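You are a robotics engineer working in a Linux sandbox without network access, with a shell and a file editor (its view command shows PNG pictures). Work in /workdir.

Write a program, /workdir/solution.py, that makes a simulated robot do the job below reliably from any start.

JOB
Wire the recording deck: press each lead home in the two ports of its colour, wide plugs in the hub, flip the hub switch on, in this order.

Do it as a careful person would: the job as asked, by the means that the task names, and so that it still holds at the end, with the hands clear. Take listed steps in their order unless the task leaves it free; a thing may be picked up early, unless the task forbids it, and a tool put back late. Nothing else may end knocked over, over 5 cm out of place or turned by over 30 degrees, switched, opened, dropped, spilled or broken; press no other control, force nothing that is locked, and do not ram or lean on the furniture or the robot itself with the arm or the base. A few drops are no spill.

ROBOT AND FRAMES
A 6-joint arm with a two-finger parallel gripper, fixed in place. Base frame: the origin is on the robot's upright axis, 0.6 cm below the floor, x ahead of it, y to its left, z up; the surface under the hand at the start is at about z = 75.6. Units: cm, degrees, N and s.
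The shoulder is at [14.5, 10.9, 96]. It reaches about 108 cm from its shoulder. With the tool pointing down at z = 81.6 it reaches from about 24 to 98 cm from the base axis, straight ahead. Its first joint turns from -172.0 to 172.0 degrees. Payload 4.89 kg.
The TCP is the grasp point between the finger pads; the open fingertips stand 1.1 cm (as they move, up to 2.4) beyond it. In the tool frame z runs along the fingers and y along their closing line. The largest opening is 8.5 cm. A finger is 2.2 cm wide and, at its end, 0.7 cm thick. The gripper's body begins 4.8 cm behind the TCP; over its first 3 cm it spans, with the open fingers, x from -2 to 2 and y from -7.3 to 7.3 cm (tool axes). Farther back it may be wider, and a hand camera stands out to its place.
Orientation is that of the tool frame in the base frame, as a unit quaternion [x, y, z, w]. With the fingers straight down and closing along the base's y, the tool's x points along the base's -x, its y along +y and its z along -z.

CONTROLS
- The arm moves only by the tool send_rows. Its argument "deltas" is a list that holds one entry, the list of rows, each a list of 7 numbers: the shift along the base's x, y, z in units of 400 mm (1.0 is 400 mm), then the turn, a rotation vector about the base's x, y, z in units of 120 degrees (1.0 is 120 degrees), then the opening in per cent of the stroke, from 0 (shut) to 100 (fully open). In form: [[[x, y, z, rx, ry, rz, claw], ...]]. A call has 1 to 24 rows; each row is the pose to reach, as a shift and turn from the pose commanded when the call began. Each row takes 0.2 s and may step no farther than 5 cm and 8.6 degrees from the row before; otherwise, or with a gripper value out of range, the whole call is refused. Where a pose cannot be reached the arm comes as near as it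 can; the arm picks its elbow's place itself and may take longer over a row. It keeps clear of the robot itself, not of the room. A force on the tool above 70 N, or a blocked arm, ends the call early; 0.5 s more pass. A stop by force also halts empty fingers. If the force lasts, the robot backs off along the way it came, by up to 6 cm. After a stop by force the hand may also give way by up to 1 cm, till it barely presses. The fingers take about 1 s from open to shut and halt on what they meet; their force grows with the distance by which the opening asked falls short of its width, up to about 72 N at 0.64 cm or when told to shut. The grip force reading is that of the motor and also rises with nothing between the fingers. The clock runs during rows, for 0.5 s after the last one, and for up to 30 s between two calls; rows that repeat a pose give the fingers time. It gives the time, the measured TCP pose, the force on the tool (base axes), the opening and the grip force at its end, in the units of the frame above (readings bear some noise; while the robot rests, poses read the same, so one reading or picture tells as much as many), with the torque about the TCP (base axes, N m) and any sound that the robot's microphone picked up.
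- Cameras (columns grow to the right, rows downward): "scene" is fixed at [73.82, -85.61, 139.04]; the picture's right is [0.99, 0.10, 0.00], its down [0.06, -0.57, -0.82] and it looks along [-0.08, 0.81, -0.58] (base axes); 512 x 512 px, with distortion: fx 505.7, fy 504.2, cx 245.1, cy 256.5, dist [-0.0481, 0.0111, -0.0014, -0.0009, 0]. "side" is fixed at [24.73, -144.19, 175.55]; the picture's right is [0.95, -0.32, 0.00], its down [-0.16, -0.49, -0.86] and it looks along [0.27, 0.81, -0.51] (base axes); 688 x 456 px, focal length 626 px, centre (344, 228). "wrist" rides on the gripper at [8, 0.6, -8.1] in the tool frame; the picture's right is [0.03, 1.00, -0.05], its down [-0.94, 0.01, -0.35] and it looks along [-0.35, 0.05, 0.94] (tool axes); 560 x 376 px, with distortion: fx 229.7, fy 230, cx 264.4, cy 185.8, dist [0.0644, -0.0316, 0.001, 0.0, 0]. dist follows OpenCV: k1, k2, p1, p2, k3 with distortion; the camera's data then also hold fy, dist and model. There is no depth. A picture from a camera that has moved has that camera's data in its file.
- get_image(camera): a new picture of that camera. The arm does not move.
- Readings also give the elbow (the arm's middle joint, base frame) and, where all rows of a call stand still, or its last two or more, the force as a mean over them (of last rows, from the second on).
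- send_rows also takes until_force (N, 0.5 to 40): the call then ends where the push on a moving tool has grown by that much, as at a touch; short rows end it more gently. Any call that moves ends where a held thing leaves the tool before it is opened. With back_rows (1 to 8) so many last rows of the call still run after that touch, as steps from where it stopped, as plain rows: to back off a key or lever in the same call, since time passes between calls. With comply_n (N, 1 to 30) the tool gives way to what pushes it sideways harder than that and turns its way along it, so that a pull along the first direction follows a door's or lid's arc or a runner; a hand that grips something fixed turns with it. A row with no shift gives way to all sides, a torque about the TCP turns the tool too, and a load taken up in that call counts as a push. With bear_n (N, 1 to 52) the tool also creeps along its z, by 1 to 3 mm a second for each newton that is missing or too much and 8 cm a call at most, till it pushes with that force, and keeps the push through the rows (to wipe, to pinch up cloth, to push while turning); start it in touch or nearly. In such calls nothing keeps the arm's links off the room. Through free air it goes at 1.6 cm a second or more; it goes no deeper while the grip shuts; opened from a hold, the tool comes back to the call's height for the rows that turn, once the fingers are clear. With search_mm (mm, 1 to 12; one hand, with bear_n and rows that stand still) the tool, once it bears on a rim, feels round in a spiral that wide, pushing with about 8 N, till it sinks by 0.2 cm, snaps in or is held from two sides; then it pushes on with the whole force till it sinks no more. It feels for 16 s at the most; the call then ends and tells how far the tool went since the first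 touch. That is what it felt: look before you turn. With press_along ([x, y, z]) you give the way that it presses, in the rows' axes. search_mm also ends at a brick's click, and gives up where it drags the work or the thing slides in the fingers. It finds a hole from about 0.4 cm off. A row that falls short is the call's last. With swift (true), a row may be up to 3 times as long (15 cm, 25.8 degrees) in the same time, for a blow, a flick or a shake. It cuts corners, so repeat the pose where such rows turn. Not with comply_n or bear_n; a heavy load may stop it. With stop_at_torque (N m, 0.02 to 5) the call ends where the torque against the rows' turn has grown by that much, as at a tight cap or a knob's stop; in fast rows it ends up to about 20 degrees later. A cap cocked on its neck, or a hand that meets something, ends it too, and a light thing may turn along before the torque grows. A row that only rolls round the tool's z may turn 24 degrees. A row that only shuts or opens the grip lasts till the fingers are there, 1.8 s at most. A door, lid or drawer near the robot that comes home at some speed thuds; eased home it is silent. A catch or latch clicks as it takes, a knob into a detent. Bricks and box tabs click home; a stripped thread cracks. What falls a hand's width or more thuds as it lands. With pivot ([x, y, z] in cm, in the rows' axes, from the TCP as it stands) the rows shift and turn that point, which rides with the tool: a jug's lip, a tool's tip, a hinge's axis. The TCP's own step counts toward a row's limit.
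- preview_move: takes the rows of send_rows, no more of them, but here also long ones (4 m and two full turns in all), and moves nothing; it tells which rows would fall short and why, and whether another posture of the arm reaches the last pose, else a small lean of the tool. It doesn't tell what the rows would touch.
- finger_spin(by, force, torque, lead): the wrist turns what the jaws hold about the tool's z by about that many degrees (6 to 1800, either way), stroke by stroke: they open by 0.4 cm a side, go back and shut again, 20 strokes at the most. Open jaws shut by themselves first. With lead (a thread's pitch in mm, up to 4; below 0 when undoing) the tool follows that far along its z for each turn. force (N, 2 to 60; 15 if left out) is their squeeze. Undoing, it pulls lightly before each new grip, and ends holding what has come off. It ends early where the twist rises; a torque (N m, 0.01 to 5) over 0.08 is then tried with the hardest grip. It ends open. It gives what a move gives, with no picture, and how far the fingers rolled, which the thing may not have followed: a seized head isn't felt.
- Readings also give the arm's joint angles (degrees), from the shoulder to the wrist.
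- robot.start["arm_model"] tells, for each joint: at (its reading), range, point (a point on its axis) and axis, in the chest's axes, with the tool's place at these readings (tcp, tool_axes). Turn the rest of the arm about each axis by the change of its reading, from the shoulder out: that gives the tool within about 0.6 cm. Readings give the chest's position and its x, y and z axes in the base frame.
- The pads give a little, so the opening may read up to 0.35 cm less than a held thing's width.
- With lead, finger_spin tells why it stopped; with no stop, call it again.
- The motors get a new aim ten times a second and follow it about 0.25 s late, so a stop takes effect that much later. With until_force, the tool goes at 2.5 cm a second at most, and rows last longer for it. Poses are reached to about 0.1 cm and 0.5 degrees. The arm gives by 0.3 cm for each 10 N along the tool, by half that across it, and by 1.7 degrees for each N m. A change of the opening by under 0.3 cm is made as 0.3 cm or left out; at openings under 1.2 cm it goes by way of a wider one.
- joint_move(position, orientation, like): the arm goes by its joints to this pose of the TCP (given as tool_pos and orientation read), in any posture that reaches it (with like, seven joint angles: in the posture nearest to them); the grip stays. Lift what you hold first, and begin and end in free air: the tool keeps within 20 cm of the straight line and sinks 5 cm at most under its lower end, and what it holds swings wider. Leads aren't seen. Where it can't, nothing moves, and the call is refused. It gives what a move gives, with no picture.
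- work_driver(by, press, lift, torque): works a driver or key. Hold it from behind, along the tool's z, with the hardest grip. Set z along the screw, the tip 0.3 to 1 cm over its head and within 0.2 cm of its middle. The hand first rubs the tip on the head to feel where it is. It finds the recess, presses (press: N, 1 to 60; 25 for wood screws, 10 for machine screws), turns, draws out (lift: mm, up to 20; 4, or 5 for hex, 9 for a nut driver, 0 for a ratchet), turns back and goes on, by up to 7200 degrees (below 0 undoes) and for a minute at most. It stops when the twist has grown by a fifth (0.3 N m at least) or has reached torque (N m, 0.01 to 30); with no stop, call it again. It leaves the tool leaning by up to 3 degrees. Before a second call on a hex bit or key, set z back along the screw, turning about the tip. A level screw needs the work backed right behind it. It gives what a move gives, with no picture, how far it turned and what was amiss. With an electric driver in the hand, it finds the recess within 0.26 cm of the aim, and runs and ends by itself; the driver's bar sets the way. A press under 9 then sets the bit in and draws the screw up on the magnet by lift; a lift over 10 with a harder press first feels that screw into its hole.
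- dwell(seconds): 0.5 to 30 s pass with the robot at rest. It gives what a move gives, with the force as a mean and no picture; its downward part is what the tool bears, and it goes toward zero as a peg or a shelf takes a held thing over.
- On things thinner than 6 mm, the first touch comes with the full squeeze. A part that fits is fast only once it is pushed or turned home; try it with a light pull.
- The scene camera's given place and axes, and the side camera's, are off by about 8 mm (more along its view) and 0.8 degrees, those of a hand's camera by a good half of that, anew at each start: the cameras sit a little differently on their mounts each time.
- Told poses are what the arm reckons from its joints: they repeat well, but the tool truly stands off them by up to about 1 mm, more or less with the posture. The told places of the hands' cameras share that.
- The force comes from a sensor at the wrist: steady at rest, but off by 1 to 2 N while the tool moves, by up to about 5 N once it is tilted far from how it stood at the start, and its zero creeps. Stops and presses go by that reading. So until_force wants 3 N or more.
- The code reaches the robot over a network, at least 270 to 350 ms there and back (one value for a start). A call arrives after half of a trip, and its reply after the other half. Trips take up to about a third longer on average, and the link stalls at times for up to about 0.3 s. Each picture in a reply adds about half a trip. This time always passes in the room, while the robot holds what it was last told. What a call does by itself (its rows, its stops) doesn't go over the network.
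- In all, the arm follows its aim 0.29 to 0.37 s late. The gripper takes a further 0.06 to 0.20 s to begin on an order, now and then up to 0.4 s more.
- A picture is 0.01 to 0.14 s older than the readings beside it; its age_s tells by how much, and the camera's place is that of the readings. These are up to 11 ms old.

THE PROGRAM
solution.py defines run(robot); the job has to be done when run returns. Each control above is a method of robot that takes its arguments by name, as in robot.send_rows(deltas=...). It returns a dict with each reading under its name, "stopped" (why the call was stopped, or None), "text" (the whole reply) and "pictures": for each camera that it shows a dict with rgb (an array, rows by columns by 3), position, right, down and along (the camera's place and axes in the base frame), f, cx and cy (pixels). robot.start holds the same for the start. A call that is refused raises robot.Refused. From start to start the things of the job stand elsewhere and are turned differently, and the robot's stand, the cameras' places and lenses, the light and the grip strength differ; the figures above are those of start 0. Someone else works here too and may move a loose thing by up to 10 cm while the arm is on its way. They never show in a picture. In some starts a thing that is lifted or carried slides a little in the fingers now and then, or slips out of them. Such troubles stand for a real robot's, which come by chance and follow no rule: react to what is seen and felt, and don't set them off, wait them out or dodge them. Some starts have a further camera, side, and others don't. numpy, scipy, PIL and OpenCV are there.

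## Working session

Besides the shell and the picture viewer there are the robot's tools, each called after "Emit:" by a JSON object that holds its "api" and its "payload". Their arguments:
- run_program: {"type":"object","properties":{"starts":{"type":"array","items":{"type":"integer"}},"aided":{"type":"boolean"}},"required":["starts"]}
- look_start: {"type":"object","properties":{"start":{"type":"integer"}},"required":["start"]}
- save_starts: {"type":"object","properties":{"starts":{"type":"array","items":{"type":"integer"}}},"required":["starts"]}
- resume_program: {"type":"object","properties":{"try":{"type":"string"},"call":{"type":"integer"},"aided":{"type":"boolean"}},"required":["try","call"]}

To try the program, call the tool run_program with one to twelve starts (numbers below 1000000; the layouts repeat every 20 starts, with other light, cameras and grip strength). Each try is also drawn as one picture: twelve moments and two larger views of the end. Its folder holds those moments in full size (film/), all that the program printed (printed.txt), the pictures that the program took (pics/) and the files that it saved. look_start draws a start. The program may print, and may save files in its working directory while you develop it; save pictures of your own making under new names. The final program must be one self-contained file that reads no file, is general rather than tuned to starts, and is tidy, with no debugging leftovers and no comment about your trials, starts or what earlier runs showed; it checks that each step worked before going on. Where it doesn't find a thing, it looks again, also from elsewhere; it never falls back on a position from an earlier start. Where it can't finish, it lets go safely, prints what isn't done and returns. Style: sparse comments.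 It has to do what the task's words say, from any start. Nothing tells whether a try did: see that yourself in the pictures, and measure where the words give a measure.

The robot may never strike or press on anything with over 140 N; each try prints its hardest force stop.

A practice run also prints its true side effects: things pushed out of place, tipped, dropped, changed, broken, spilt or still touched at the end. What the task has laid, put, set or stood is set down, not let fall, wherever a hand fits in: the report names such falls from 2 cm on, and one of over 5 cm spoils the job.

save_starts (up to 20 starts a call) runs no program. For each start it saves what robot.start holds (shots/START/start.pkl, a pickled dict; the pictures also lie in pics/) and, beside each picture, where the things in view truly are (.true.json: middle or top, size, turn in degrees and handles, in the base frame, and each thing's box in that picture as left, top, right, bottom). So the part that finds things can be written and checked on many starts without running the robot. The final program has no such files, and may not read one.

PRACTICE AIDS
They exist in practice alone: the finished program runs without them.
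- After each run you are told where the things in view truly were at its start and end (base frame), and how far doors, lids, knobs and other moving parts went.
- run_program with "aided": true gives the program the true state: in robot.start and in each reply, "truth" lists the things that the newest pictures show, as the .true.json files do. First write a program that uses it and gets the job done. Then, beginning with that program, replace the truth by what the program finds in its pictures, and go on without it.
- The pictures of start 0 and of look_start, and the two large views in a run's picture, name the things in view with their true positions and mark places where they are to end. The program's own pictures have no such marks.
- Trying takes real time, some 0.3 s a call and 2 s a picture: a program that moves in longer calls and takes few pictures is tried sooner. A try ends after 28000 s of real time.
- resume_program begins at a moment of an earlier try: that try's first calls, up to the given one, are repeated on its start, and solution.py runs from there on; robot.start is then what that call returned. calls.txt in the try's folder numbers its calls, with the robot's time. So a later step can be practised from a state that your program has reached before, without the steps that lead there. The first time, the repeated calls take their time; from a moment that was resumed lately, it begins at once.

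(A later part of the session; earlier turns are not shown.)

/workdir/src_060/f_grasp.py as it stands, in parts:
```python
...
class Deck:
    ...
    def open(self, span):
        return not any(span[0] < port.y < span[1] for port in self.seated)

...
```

```bash
cd /workdir && cat src/f_grasp.py src/c_arm.py; cat sm.py
```

```text
WALL_Y, WALL_ROOM = 33.7, 1.6
HUB_HALF, HUB_DEPTH = 10.8, 6.8
SHUT_REACH = 2.41
PINCH_GAP = 1.5
LOW_FLOOR, HIGH_FLOOR = 0.07, 0.47
LOCAL_X, LOCAL_Y = np.arange(-12, 5.01, CELL), np.arange(-7, 7.01, CELL)

# A firm grasp is good for pressing the plug home; any other only serves to lay it elsewhere.
# With a landing, the fingers come down there shut and push raised cords aside on their way in.
Grasp = namedtuple("Grasp", "cost tool gap firm on_body landing")


@lru_cache(maxsize=None)
def hand_points(gap):
    """Points all over the gripper, in the tool frame."""
    half = gap / 2
    links = [(1.1, half, half, 0, 3.8), (1.1, half + PAD_THICK, half + PAD_THICK, 0, 3.8),
             (0.8, half + 1.45, half + 1.45, 1.3, 3), (0.8, half + 1.45, half + 3.0, 3, 4.2),
             (1.95, half + 0.2, 0.5, 3.8, 10), (1.95, half + 1.9, 2.2, 3.8, 10),
             (1.2, half + 3.0, 6.5, 4.2, 8), (1.2, 6.5, 6.5, 8, 10),
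             (4.0, 1.5, 1.5, 10.2, 24), (1.6, 4.2, 4.2, 10.2, 24), (4.5, 4.5, 4.5, 24, 34)]
    points = [(x * deep, side * (y0 + t * (y1 - y0)), SHUT_REACH - h0 - t * (h1 - h0))
              for deep, y0, y1, h0, h1 in links
              for x, side, t in product((-1, 0, 1), (-1, 1), np.linspace(0, 1, 5))]
    camera, connector = box(6, 10.3, 2.8, 2.2) - (0, 0, 8.7), box(-6.5, -3.5, 2.2, 2.5) - (0, 0, 11.5)
    return np.vstack([points, camera, connector])


class Deck:
    """The ports, those that hold their plugs, those that were heard to snap, and the room left for the hand."""

    def __init__(self, frame, ports):
        self.frame, self.ports, self.seated, self.snapped = frame, ports, set(), set()
        self.to_first_frame = frame.inv()
        self.microphone_y = max((p.y for p in ports if p.colour == "orange"), key=abs)

    @property
    def vacant(self):
        return [port for port in self.ports if port not in self.seated]

    def slid(self, y):
        """How far the row of ports has been pushed from its first place, at this y."""
        return self.to_first_frame(self.frame((0, y, 0)))[0]

    @property
    def way_back(self):
        """The move that takes the deck to its working place, which leaves the hand room by the wall."""
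        return (self.to_first_frame * self.frame).inv() * Pose((0, -WALL_ROOM, 0))

    def astray(self, slack):
        ends = lattice(0, [port.y for port in self.ports], 0)
        x, y, _ = (self.way_back(ends) - ends).T
        return abs(x).max() > 2.2 + slack / 3 or abs(y[-1]) > 0.8 + slack

    def span(self, colour):
        return np.sort([port.y for port in self.ports if port.colour == colour])

    def begun(self, colour):
        return any(port.colour == colour for port in self.seated)

    def open(self, span):
        return not any(span[0] < port.y < span[1] for port in self.seated)

    def hems(self, place):
        """Whether the stiff sleeve of a seated plug is close by this place."""
        return place[0] > -5.2 and any(abs(place[1] - port.y) < 2.4 for port in self.seated)

    def crossed(self, lead, frame=Pose()):
        """Whether the lead's plugs lie in the other order than their ports, along this frame's y."""
        plugs = sorted(lead.plugs, key=lambda plug: frame.inv()(plug.pose.p)[1])
        ports = sorted((port for port in self.ports if port.colour == lead.colour), key=lambda port: port.y)
        return len(plugs) == 2 and plugs[0].kind != ports[0].kind

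    def fits(self, tool, gap, wall=WALL_Y):
        points = tool(hand_points(round(gap, 1)))
        x, y, z = points.T
        blocked = self.to_first_frame(self.frame(points))[:, 1] > wall
        blocked |= (x > -0.1) & (z < np.where(y > HUB_HALF, 6.5, 5.1))
        blocked |= (x > 2.4) & (z < 7.5)
        blocked |= (x > 0.8) & (z < 9.8) & (abs(y - self.microphone_y) < 2.2)
        for port in self.seated:
            blocked |= (x > -3.7) & (z < 3.1) & (abs(y - port.y) < port.kind.half_width + 0.15)
        place = self.frame(tool.p)
        wrist = heading(tool) + wrap(self.frame.yaw - np.degrees(np.arctan2(place[1], place[0])) + 12)
        return abs(wrist) < 160 and not blocked.any()

    def admits(self, port, hold, leeway=0.0):
        """Whether there is room for the hand once a plug held like this is home."""
        return self.fits(seat(port).shifted(x=-leeway) * hold.inv(), 2 * port.kind.half_width, WALL_Y + 0.6)


def by_wall(port):
    return port.y > WALL_Y - 8


def heading(tool):
    return np.degrees(np.arctan2(-tool.R[0, 1], tool.R[1, 1]))


def centred(pose, tool):
    """Where a plug comes to lie in the tool frame as the pads close on its flanks."""
    local = tool.inv() * pose
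    along = local.R[:, 0] * (1, 0, 1)
    along /= np.linalg.norm(along)
    across = np.array([0, np.sign(local.R[1, 1]), 0])
    return Pose(local.p * (1, 0, 1), np.c_[along, across, np.cross(along, across)])


def hull(views, points, layer):
    """How surely these points are filled: the least that any view which sees them shows."""
    least = np.full(points.shape[:-1], 2, np.float32)
    for view in views:
        least = np.minimum(least, sample(layer(view) + 2 * (1 - view.free), view.project(points), 2.0))
    return np.where(least > 1.01, 0, least)


def on_local(image, points):
    return sample(image, (points[..., ::-1] - (LOCAL_Y[0], LOCAL_X[0])) / CELL)


def direction(degrees):
    return np.stack([np.cos(np.radians(degrees)), np.sin(np.radians(degrees))], -1)


def trace_cord(own):
    """Follows the cord from the sleeve on a local map: rows of x, y and heading, 0.4 cm apart."""
    own = cv2.GaussianBlur(own, (0, 0), 1.5)
    path = [(SLEEVE_END, 0.0, 0.0)]
    bends = lattice(*[(0, -4, 4, -9, 9, -15, 15)] * 2, 0).reshape(-1, 3)[:, (0, 1, 1, 2, 2)]
    while len(path) < 19:
        angles = path[-1][2] + bends.cumsum(1)
        ahead = path[-1][:2] - 0.4 * direction(angles).cumsum(1)
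        merit = on_local(own, ahead) @ (0.3, 0.25, 0.15, 0.15, 0.15) - 0.0003 * (bends ** 2).sum(1)
        best = merit.argmax()
        if merit[best] < 0.2:
            break
        path.append((*ahead[best, 0], angles[best, 0]))


def surroundings(plug, plugs, views, deck):
    """Local maps round a plug: solid things, lying, low and raised cords; and the course of its own cord."""
    ground = flat(plug.pose)(lattice(LOCAL_X, LOCAL_Y, 0))
    views = sorted(views, key=lambda v: np.linalg.norm(v.pose.p - plug.pose.p))[:4]
    solid = np.float32(on_ground(ground)[..., 2] > ground[..., 2] + 0.1)
    for other in plugs:
        x, y, _ = np.moveaxis(flat(other.pose).inv()(ground), -1, 0)
        solid += (abs(x) < BODY_HALF + 0.05) & (abs(y) < other.kind.half_width + 0.05)
        solid += (x > SLEEVE_END) & (x < 0) & (abs(y) < 0.35)
        solid += (x > 0) & (x < BODY_HALF + other.kind.tip) & (abs(y) < other.kind.tip_half_width)
    cord = trace_cord(np.maximum(*(hull(views, ground + (0, 0, z), lambda v: v.member[plug.colour]) for z in (0.2, 0.5))))
    cells = lattice(LOCAL_X, LOCAL_Y, 0)[..., :2]
    gaps = cKDTree(outline_of(plug.kind, cord)).query(cells, distance_upper_bound=0.3)[0]
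    outside = np.float32(ramp(gaps, 0.12, 0.22) * (abs(cells[..., 1]) >= half_widths(plug.kind, cells[..., 0])))

    lying, low, raised = (outside * hull(views, ground + (0, 0, z), lambda v: v.thin) for z in (0.25, 0.8, 1.15))
    raised = np.maximum(raised, hull(views, ground + (0, 0, 1.2), lambda v: (1 - v.member[plug.colour]) * v.thin))
    for colour, z in product({port.colour for port in deck.seated}, (1.6, 2, 2.4, 2.8)):
        cords = hull(views, ground + (0, 0, z), lambda v: v.member[colour] * v.thin)
        raised = np.maximum(raised, cords * outside if colour == plug.colour else cords)
    return np.dstack([solid * outside, lying, low, ramp(raised, 0.3, 0.8)]), cord


def half_widths(kind, xs):
    return np.select([xs < SLEEVE_END, xs < -BODY_HALF - 0.01, xs < BODY_HALF + 0.01, xs < BODY_HALF + kind.tip],
                     [0, 0.35, kind.half_width, kind.tip_half_width])


def outline_of(kind, cord):
    xs = np.arange(SLEEVE_END, BODY_HALF + kind.tip, 0.1)
    fine = ndimage.zoom(cord, (4, 1), order=1, mode="nearest")
    return np.vstack([np.c_[xs, side * half_widths(kind, xs)] for side in (-1, 1)]
                     + [fine[:, :2] + r * direction(fine[:, 2] + 90) for r in (-0.2, 0, 0.2)]
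                     + [lattice(x, np.linspace(-1, 1, 15) * kind.half_width, 0)[:, :2] for x in (-BODY_HALF, BODY_HALF)])


def finger_places(kind, clutter, cord):
    """Yields places for the open fingers round body or cord, with what stands in their way."""
    outline = outline_of(kind, cord)
    anchors = [(x, 0, 0, skew) for x in (-0.45, -0.15, -0.8, 0.3, 0.8, 1.3, 1.75, -1.25, -1.75)
               for skew in (0, -12, 12, -25, 25, -40, 40)]
    anchors += [(*row, skew) for row in cord[2:-2:2] for skew in (0, -15, 15, -35, 35, -55, 55)]
    lengthwise, outward = np.linspace(-1.15, 1.15, 13)[:, None, None], np.arange(-2.45, 1.3, 0.1)[:, None]
    for x, y, angle, skew in anchors:
        along, across = direction(angle + skew), direction(angle + skew + 90)
        near = outline[abs((outline - (x, y)) @ along) < PAD_HALF + 0.15] - (x, y)
        faces, in_way = [], np.zeros(5)
        for side in (across, -across):
            edge = (near @ side).max()
            strips = on_local(clutter, (x, y) + lengthwise * along + (edge + outward) * side).sum(0)
            swept = (0.02 * strips * (edge + outward > 0)).cumsum(0)[-5:]
            choices = np.c_[np.minimum(swept / (0.03, 0.2, 0.3, 0.3), (9, 1, 1, 1)), (0.3, 0.14, 0.05, 0.01, 0)]
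            best = np.argmin(choices @ (2, 1, 0.5, 0.5, 1))
            faces.append(edge + 0.12 + 0.1 * best)
            in_way += choices[best]
        middle = (x, y) + across * (faces[0] - faces[1]) / 2
        yield middle, angle + skew, sum(faces), np.copysign(np.hypot(x, y), x), abs(skew), in_way


def landing_place(middle, angle, clutter, cord):
    """Where shut fingers best come down beside raised cords, on the same side as the plug's cord, and its cost."""
    axes = direction(np.array([angle, angle + 90]))
    offsets = lattice((0, -0.7, -1.4), np.arange(-3, 3.1, 0.3), 0).reshape(-1, 3)[:, :2]
    places = middle + offsets @ axes
    footprint = lattice(np.linspace(-1.4, 1.4, 15), np.linspace(-1.1, 1.1, 23), 0).reshape(-1, 3)[:, :2] @ axes
    solid, _, _, raised = 0.02 * on_local(clutter, places[:, None] + footprint).sum(1).T
    to_cord = np.linspace(places, cord[:8][-1, :2], 60)
    parted = on_local(cv2.blur(clutter[..., 3], (3, 3)), to_cord).max(0)
    costs = 3.2 * np.minimum((solid + raised) / 0.3, 1) + 2 * parted + 0.1 * np.linalg.norm(offsets, axis=1)
    return places[costs.argmin()], costs.min()


def hand_at(middle, floor, angle, lean):
    """The tool's pose with the lowest edge of its fingertips at the height of the floor."""
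    tips = Pose((*middle, floor + PAD_HALF * abs(np.sin(np.radians(lean)))), attitude(angle, lean))
    return tips * Pose((0, 0, -SHUT_REACH))


def repeats(tool, tried):
    apart = [(np.sum((tool.p - t.p) ** 2), np.sum((tool.R - t.R) ** 2)) for t in tried]
    return sum(1.4 * np.exp(-shift - turn) + 0.7 * np.exp(-shift / 4) for shift, turn in apart)


def plan_grasp(plug, port, plugs, views, deck, tried=()):
    """The best grasp of a loose plug; tool poses that were tried in vain are avoided."""
    clutter, cord = surroundings(plug, plugs, views, deck)
    options, on_deck = [], not on_ground(plug.pose(plug_parts(plug.kind)[0] / 2))[:, 2].any()
    ground = flat(plug.pose)
    top = plug.pose.p[2] - ground.p[2] + plug.kind.half_height
    for middle, angle, gap, offset, skew, in_way in finger_places(plug.kind, clutter, cord):
        solid, lying, low, raised, tight = in_way
        on_body, floor = abs(offset) < 2, LOW_FLOOR
        landing, approach = None, 3.2 * raised
        if on_body and approach > 0.5:
            place, cost = landing_place(middle, angle, clutter, cord)
            if 0.4 + cost + low < approach:
                landing, approach = place, 0.4 + cost + low
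            approach += 3 * deck.hems(ground((*middle, 0)))
        cost = 2 * solid + approach + tight + 0.012 * skew
        if not on_body:
            cost += 0.7 + 0.07 * abs(offset) + 1.6 * lying
        elif lying > 0.4:
            cost, floor = cost + 0.8 + 0.4 * abs(offset + 0.45), HIGH_FLOOR
        else:
            cost += 1.6 * lying + 0.25 * abs(offset + 0.45)
        leans = {8: 0, 2: 0.05, 20: 0.2, -12: 0.3, 33: 0.5, -25: 0.5}
        if floor == HIGH_FLOOR or offset > 0.5:
            leans = {2: 0, 8: 0.15, -12: 0.7, 20: 0.9}
        for (lean, extra), flip in product(leans.items(), (0, 180)):
            firm = on_deck and -0.9 < offset < 0 and skew < 30 and 0 < lean < 10 and not flip
            place = (middle, floor, angle + flip, lean, gap, on_body, landing)
            options.append((cost + extra + 2 + flip / 300, False, place))
            if firm:
                options.append((cost + extra + 2.2 * ramp(top - 2 * plug.kind.half_height, 0.25, 0.45), True, place))

    best = Grasp(np.inf, None, 0, False, False, None)
    for cost, firm, (middle, floor, angle, lean, gap, on_body, landing) in sorted(options, key=lambda o: o[0]):
        if cost >= best.cost:
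            break
        tool = ground * hand_at(middle, floor, angle, lean)
        landing = None if landing is None else ground * hand_at(landing, top + 0.15, angle, lean)
        cost += repeats(tool, tried)
        if cost < best.cost and deck.fits(tool, gap) and (not landing or deck.fits(landing, 0)):
            if not firm or deck.admits(port, centred(plug.pose, tool)):
                best = Grasp(cost, tool, gap, firm, on_body, landing)
    return best


def finger_room(others, itself):
    """How far from a cord a finger best stands, with its cost, given the cords at each mm outward."""
    faces = np.arange(4, 15)
    under = np.convolve(others + itself, np.ones(10))[faces + 8]
    costs = 4 * ramp(others.cumsum()[faces], 2, 16) + np.sqrt(np.maximum(under - 2, 0)) / 3 + 0.04 * abs(faces - 8)
    return faces[costs.argmin()] / 10, costs.min()


def plan_pinch(lead, wish, view, deck, tried):
    """A pinch of this cord alone, where the wish costs least: its cost, place, tool pose and opening.

    The place's x points across the cord, to the side where the plugs lie."""
    spot = lead.cord[wish(lead.cord).argmin()]
    origin = spot + (4, 0, 0)
    cells = origin + lattice(LOCAL_X, LOCAL_Y, 0)
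    pixels = view.project(cells)
    own, leads = sample(view.member[lead.colour] * view.thin, pixels), sample(view.thin, pixels)
    others = cv2.morphologyEx(np.float32(leads - own), cv2.MORPH_OPEN, np.ones((2, 2)))
    points = cells[(own > 0.5) & (distance_to(lead.cord, cells) < 1)][:, :2]
    lengthwise, outward = np.linspace(-1.3, 1.3, 14)[:, None, None], np.arange(24)[:, None] / 10
    best = np.inf, None, None, 0
    for point in points[::6]:
        near = points[np.linalg.norm(points - point, axis=1) < 1.2]
        if len(near) < 20:
            continue
        middle = near.mean(0)
        spreads, axes = np.linalg.eigh(np.cov(near.T))
        across = axes[:, 0] * np.sign(axes[:, 0] @ (lead.ends.mean(0)[:2] - middle))
        patches = [middle - origin[:2] + lengthwise * axes[:, 1] + outward * side for side in (across, -across)]
        faces, in_way = np.transpose([finger_room(on_local(others, p).sum(0), on_local(own, p).sum(0)) for p in patches])
        cost = wish(middle) + in_way.sum() + 2 * ramp(spreads[1], 0.35, 0.15) + 1.5 * ramp(spreads[0], 0.04, 0.08)
        place = Pose((*middle, 0), rot("z", np.degrees(np.arctan2(across[1], across[0]))))
        floor, gap = on_ground(place(box(-1.5, 1.5, PAD_HALF, 0)))[:, 2].max(), max(faces.sum(), 1.25)
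        cost += 1.5 * (floor - on_ground(place.p)[2])
        for side, lean in product((90, -90), (0, 20, 35)):
            tool = place * hand_at(((faces[0] - faces[1]) / 2, 0), floor, side, lean)
            total = cost + lean / 40 + 0.2 * ((side < 0) != deck.crossed(lead, place)) + repeats(tool, tried)
            if total < best[0] and deck.fits(tool, gap):
                best = total, place, tool, gap
    return best


TOOL_DOWN = np.diag([-1.0, 1.0, -1.0])
STROKE = 8.52
CORD_GAP = 0.18


def attitude(yaw=0.0, lean=0.0, roll=0.0):
    """Tool axes; with a lean the fingers point toward the ports and the hand stays back."""
    return rot("z", yaw) @ rot("x", roll) @ rot("y", -lean) @ TOOL_DOWN


class Arm:
    """The robot's controls, with all poses in one working frame."""

    def __init__(self, robot):
        self.robot = robot
        self.frame = Pose()
        self.reply = robot.start
        self.aim = self.home = self.measured()
        self.gap = robot.start["opening"]
        self.told_mount = self.aim.inv() * View(robot.start["pictures"]["wrist"]).told
        self.mount_fix = Pose()
        self.cast = 0
        self.latched = 0

    def measured(self):
        return Pose(self.reply["tool_pos"], Rotation.from_quat(self.reply["orientation"]).as_matrix())

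    @property
    def pose(self):
        return self.frame.inv() * self.measured()

    @property
    def force(self):
        return np.asarray(self.reply.get("mean force", self.reply["force"])) @ self.frame.R

    @property
    def mount(self):
        return self.told_mount * self.mount_fix

    @property
    def holding(self):
        return self.gap <= CORD_GAP and self.reply["opening"] > 0.02 and self.reply["gripper_force"] > 2

    def listen(self, reply):
        """Counts the plugs that are fast: each snaps as it goes home and pops as it comes loose."""
        sounds = str(reply.get("heard"))
        self.latched += sounds.count("snap") - sounds.count("pop")
        return reply

    def send(self, poses, **options):
        """Runs through the poses, a row each; tells whether the call was stopped."""
        poses = [self.frame * pose for pose in poses]
        for first in range(0, len(poses), 24):
            part = poses[first:first + 24]
            rows = [[*(pose.p - self.aim.p) / 40,
                     *Rotation.from_matrix(pose.R @ self.aim.R.T).as_rotvec(degrees=True) / 120,
                     np.clip(100 * self.gap / STROKE, 0, 100)] for pose in part]
            self.reply = self.listen(self.robot.send_rows(deltas=[np.array(rows).tolist()], **options))
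            self.aim = part[-1]
            if self.reply["stopped"]:
                self.aim = self.measured()
                return True
        return False

    def move(self, *goals, step=4.0, turn=8.0, rest=1, gap=None, **options):
        """Goes through the goals; a stop for a lost load is passed over while the fingers still hold it."""
        if gap is not None:
            self.gap = gap
        here, poses = self.frame.inv() * self.aim, []
        for goal in goals:
            poses += between(here, goal, step, turn)
            here = goal
        stopped = self.send(poses + [here] * rest, **options)
        if stopped and poses and self.holding and "left the tool" in self.reply["stopped"]:
            done = np.argmin([np.linalg.norm(p.p - self.pose.p) + np.linalg.norm(p.R - self.pose.R) for p in poses])
            return self.move(*poses[done + 1:], step=1.01 * step, turn=1.01 * turn, rest=max(rest, 1), **options)
        return stopped

    def picture(self, camera):
        return View(self.listen(self.robot.get_image(camera=camera))["pictures"][camera])

    def look(self):
        self.aim = self.measured()
        view = self.picture("wrist")
        view.gap = self.reply["opening"]
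        return self.place(view)

    def place(self, view):
        view.pose = self.frame.inv() * view.told * self.mount_fix
        view.cast = self.cast
        mask_fingers(view, view.pose * self.mount.inv(), view.gap)
        return view
import sys,glob,re
def summary(d):
    t=open(d+'/notes.txt').read(); out=[]
    for r in re.split(r'\nround ',t)[1:]:
        call=r.split()[2]; m=re.search(r'-> (\w+) (\w+)(.*)',r)
        if not m: out.append(f'{call}:end'); continue
        s=m[1][0]+m[2][0].upper()
        if m[1]=='move': s+=f"{float(m[3].strip(' []').split()[1]):.0f}"
        g=re.search(r'grasp cost (\S+) firm (\w+) body (\w+)',r)
        if g: s+=('' if g[2]=='True' else 'b' if g[3]=='True' else 'c')+(f'{float(g[1]):.1f}' if float(g[1])>.7 else '')
        if 'PART' in r: s+='P'
        if 'snap' in r: s+='+'
        s+='J'*r.count(' jab ')+'D'*(' drawn ' in r)+'H'*r.count(' hooked ')+'U'*r.count(' pulled ')
        if 'pop' in r: s+='POP'
        if 'search' in r: s+='S'
        if ' lever ' in r: s+='L'
        if 'flip True' in r: s+='f'
        if 'rolled' in r: s+='R'
        if 'blocked' in r: s+='K'
        if 'snagged' in r: s+='G'
        if 'rise stopped' in r: s+='^'
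        if 'thud' in r: s+='THUD'
        if re.search(r'carried.*stopped',r): s+='#'
        if 'aside' in r: s+='>'
        if 'FAILED' in r:
            last=[l.split()[0] for l in r.split('FAILED')[0].strip().split('\n') if l.split()[0] not in('aside','carried')][-1]
            s=f'{call}:{s}!{last}'
        elif '+' not in s: s=f'{call}:{s}'
        out.append(s)
    print(d.split('/')[-1],' '.join(out),'EXC' if 'Traceback' in t else '',(open(d+'/printed.txt').read().strip()[-80:] if os.path.exists(d+'/printed.txt') else 'CUT'))
import os
for d in sorted(glob.glob(f'/workdir/runs/{sys.argv[1]}*'),key=lambda d:int(d.split('start')[-1])):
    if os.path.exists(d+'/notes.txt'): summary(d)
```

```bash
cd /workdir && cat > jb.py <<'EOF'
import glob,re,sys,os
for d in sorted(glob.glob('runs/05[3-9]_*')+glob.glob('runs/06*')):
    if not os.path.exists(d+'/notes.txt'): continue
    t=open(d+'/notes.txt').read()
    out=[]
    for r in re.split(r'\nround ',t)[1:]:
        js=re.findall(r' jab (\S+) \[\s*(\S+)\s+\S+\s+\S+\s*\] \[\s*(\S+)\s+\S+\s+\S+\s*\](.*)',r)
        if js:
            out.append('/'.join(f"{float(x):.1f}:{-float(f):.0f}"+('+' if 'snap' in e else '')+('!' if 'stopped' in e else '') for o,x,f,e in js))
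    print(d[5:],' '.join(out))
EOF
python jb.py
```

```text
053_start47 
054_start47 0.1:8+ 0.1:10+ 0.1:11+
055_start42 0.4:1/1.2:6+ 0.4:-1/1.3:1/3.4:1 0.4:2+
056_start42 0.5:0/2.4:-3+/0.8:-2/2.6:2/5.2:5+/1.4:-3+/0.3:2/1.8:-5+/0.5:-2/2.4:-2+/0.4:1/2.7:5+
057_start48 0.0:9+ 0.0:10+ -0.0:12+ 0.1:9+ 0.1:11+ 0.1:10+ 0.0:11+ 0.0:11+ 0.1:10+ 0.0:9+ -0.1:14/1.1:19+ -0.0:10+
057_start49 0.3:-1/2.1:0+ 0.4:-1/2.2:-2+ 0.4:-2+ 0.4:-2/2.3:-2+ 0.4:1/2.3:1+ 0.3:0+ 0.3:2+ 0.5:-2/2.3:-1/4.9:2 0.5:-1/2.2:3/4.6:8 0.8:-1/2.7:-2/5.0:9 0.7:-1/2.5:-1+ 0.4:3/2.2:2/4.5:7 0.4:-1/2.3:-5+ 0.5:-2/2.4:1/5.1:1 0.4:1/2.3:2/5.0:1 0.5:-2/2.5:-2+ 0.5:-3/2.6:1/5.2:7 1.1:-2/2.9:-0+ 0.4:1/2.2:-4+
057_start50 0.1:9+ 0.1:9+ 0.0:10+ 0.1:10+ 0.2:9/1.9:-0+ 0.1:10+ 0.1:11+ 0.0:9+ 0.0:13+ 0.3:3/2.0:0/4.5:-3 0.0:11/1.7:1/4.1:-1 0.4:8+ 0.1:9/1.7:1+ 0.0:12+
057_start51 0.3:3+ 0.4:1/2.0:3/4.5:6+ 0.4:0/2.3:-5+ 0.5:-1/2.3:-3+ 0.3:1/2.2:3/4.7:4+ 0.3:2/2.2:-4+ 0.4:-1/2.2:-4+ 0.5:-1/2.3:-4+ 0.4:2+ 0.3:-1/2.0:-1+ 0.4:0/2.3:-0 0.4:0/2.3:1/5.1:0 0.4:-1/2.2:-0+ 0.2:5+
057_start52 0.0:13+ 0.1:13+ 0.0:11+ 0.1:13+ 0.1:10+ 0.1:11+ 0.1:16+ -0.0:12/1.8:-5/4.3:1 0.1:13+ 0.1:10+ 0.1:14+ 0.0:10+ 0.1:13+
057_start53 0.2:11+ 0.2:13+ 0.4:7+ 0.1:14+ 0.3:8+ 0.2:8+ 0.2:17+ 0.2:16+ 0.2:13+ 0.3:12+ 0.5:8+ 0.1:14+
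057_start54 0.1:10+ 0.1:10+ 0.1:9+ 0.2:9+ 0.5:5+ 0.1:10+ 0.1:10+ 0.1:10+ 0.2:12+ 0.4:1/2.1:-0/4.4:5 0.1:9+ 0.1:8+ 0.1:7+
057_start55 0.0:12+ 0.2:9+ 0.2:10+ 0.1:8+ 0.0:7+ 0.1:6+ 0.0:10+ 0.2:4/2.2:-4/4.7:-3 0.0:9+ 0.2:3/2.0:-6+ 0.1:8+ 0.0:12+ 0.2:4/2.1:-2/4.5:-1+
058_start49 
059_start56 0.1:11+ 0.0:11+ 0.1:8+ 0.1:11+ 0.3:5+ 0.1:8+ 0.1:10+ 0.1:13+ 0.1:10+ 0.0:9+ -0.0:12+
059_start57 0.1:9+ 0.1:9+ 0.0:14+ 0.1:11+ 0.1:11+ 0.1:10+ 0.1:8+ 0.0:10+ 0.0:11+ 0.1:7/1.9:1/4.4:-3+
059_start58 -0.0:11+ -0.0:13+ 0.0:9+ 0.0:11+ 0.1:8+ 0.0:12+ 0.0:11+ 0.0:12+ 0.1:11+
059_start59 0.0:12+ 0.1:10+ 0.1:11+ 0.0:9+ 0.3:5/2.1:4+ 0.1:8+ 0.1:8+ 0.1:8+ 0.1:10+
059_start60 0.1:8+ 0.4:0+ 0.1:8+ 0.5:0+ 0.1:8+ 0.5:-1+ 0.3:8+ 0.2:8+
059_start61 0.1:7+ 0.1:12+ 0.1:10+ 0.4:4+ 0.1:8+ 0.1:9+ 0.1:9+ 0.1:9+ 0.3:5+ 0.2:8+ 0.2:10+ 0.3:5+
059_start62 0.1:11+ 0.1:10+ 0.1:11+ 0.1:7+ 0.2:8+ 0.2:9+ 0.2:9+ 0.2:15+
059_start63 0.2:10+ 0.2:10+ 0.2:7+ 0.2:8+ 0.5:5+ 0.0:8+ 0.0:11+ 0.2:5+ 0.1:5+ 0.4:-0/2.1:-1/4.7:3
060_start64 0.4:-2+ 0.4:1+ 0.5:-2+ 0.4:-1/2.4:-5+ 0.5:2+ 0.3:2/2.2:-3+ 0.3:1+ 0.4:-1+ 0.4:0/2.2:-1/4.6:7+ 0.4:1+ 0.4:0/2.4:-1/5.0:7+ 0.5:-1/2.4:-5+
060_start65 -0.0:11+ 0.0:12+ -0.0:13+ 0.0:11+ 0.0:12+ -0.0:11+ 0.1:12+ 0.0:9+ -0.0:11+ -0.5:25/0.4:27+ -0.0:10+ 0.0:13+
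060_start66 -0.1:9+ 0.0:11+ 0.1:10+
060_start67 0.1:11+ 0.0:12+ 0.1:13+ 0.1:13+ 0.1:11/2.0:-2+ 0.1:10+ 0.1:14+ 0.0:11+ 0.1:8+ 0.1:8/1.9:-1/4.4:4 1.3:4+ 0.1:10+ 0.1:10+
060_start68 0.0:11+ 0.0:11+ 0.0:10+ 0.0:13+ 0.1:12+ 0.1:10+ 0.1:11+ 0.0:11+ -0.1:13+ -0.0:13+ 0.0:15+ -0.1:12+
060_start69 0.6:-1+ 0.3:2+ 0.4:-0+ 0.3:2+ 0.4:-2/2.2:-3+ 0.3:5+ 0.5:-1+ 0.2:8+ 0.3:4+ 0.4:1+ 0.4:-1+ 0.4:1+
060_start70 -0.2:17+ -0.1:22+ 0.0:20+ -0.2:16+ -0.1:16+ 0.1:14+ -0.1:19+ 0.0:19+ -0.7:37/1.2:3/1.4:2! -0.2:7! 0.1:17+ 0.0:18+ 0.1:18+
060_start71 0.1:9+ 0.6:2+ 0.1:9+ 0.3:5+ 0.1:9+ 0.4:6+ 0.1:8+ 0.3:1+ 0.4:4+ 0.1:9+ 0.1:9+ 0.3:4+
061_start66 
062_start66 -0.1:2+!
```

```bash
cd /workdir && grep -n "Kind(" src/[a-g]_*.py; for d in runs/060_start66 runs/062_start66; do grep -h "shut\|-> \|unwind\|aside" $d/notes.txt | cut -c1-90 | head -70; done
```

```text
src/e_plugs.py:4:WIDE = Kind("wide", 0.85, 0.45, 0.15, 1.0, 0.6)
src/e_plugs.py:5:NARROW = Kind("narrow", 0.65, 0.45, 0.15, 0.8, 0.42)
src/e_plugs.py:6:JACK = Kind("round", 0.6, 0.55, 0.33, 1.5, 0.18)
src/e_plugs.py:7:BARREL = Kind("round", 0.6, 0.55, 0.33, 1.0, 0.25)
  -> slide deck 4.0 [-0.  0. -0.] [-0.  -1.6  0. ]
   shut 6.6 85.8 
  -> move green [-25.5  26. ]
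   shut 0.13 85.2 
  -> move blue [-25.  -25.5]
   shut 0.21 86.0 
  -> move orange [-22.5 -26. ]
   shut 0.23 86.0 
  -> move white [-25.5 -21.5]
   shut 0.21 85.4 
  -> move green [-25.   11.5]
   shut 0.23 85.9 
  -> narrow green to 14.5
   shut 1.27 85.2 
  -> wide green to 8.5
   shut 1.72 85.6 
  -> wide yellow to 5.1
   shut 1.87 85.3 
   aside [-7.25 21.75] 1
  -> wide yellow to 5.1
   shut 1.69 85.6 
  -> narrow yellow to 21.0
   shut 1.56 86.2 
   aside [-5.75 19.5 ] 1
  -> narrow yellow to 21.0
   shut 0.91 85.7 
   aside [-8. 24.] 1
  -> narrow yellow to 21.0
   shut 0.88 85.2 
   aside [-11.  24.] 1
  -> narrow yellow to 21.0
   shut 0.91 85.6 
   aside [-11.  24.] 1
  -> narrow yellow to 21.0
   shut 0.88 85.5 
   aside [-7.25 19.5 ] 1
  -> narrow yellow to 21.0
   shut 1.48 85.6 
   aside [-8.   23.25] 1
  -> narrow yellow to 21.0
   shut 0.91 85.8 
   aside [-7.25 19.5 ] 1
  -> narrow yellow to 21.0
   shut 0.91 85.7 
   aside [-8. 24.] 1
  -> narrow yellow to 21.0
   shut 0.88 85.1 
   aside [-8. 24.] 1
  -> narrow yellow to 21.0
   shut 0.91 85.2 
   aside [-8. 24.] 1
  -> narrow yellow to 21.0
   shut 0.91 85.6 
   aside [-10.25  24.  ] 1
  -> narrow yellow to 21.0
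   shut 0.16 85.9 
   aside [-11.  24.] 1
  -> narrow yellow to 21.0
   shut 0.88 85.8 
   aside [-8.75 24.  ] 1
  -> narrow yellow to 21.0
   shut 0.16 85.4 
   aside [-11.  24.] 1
  -> narrow yellow to 21.0
   shut 0.91 85.7 
   aside [-8.75 24.  ] 1
  -> narrow yellow to 21.0
   shut 0.91 85.6 
   aside [-8.   20.25] 1
  -> narrow yellow to 21.0
  -> narrow yellow to 21.0
   shut 0.88 85.5 
   unwind -24.89705596289458 [ -8.  -13.5   0. ]
  -> narrow yellow to 21.0
   shut 1.4 86.1 
   unwind 19.0 [-5.75 11.25  0.  ]
  -> narrow yellow to 21.0
   shut 1.27 85.6 
```

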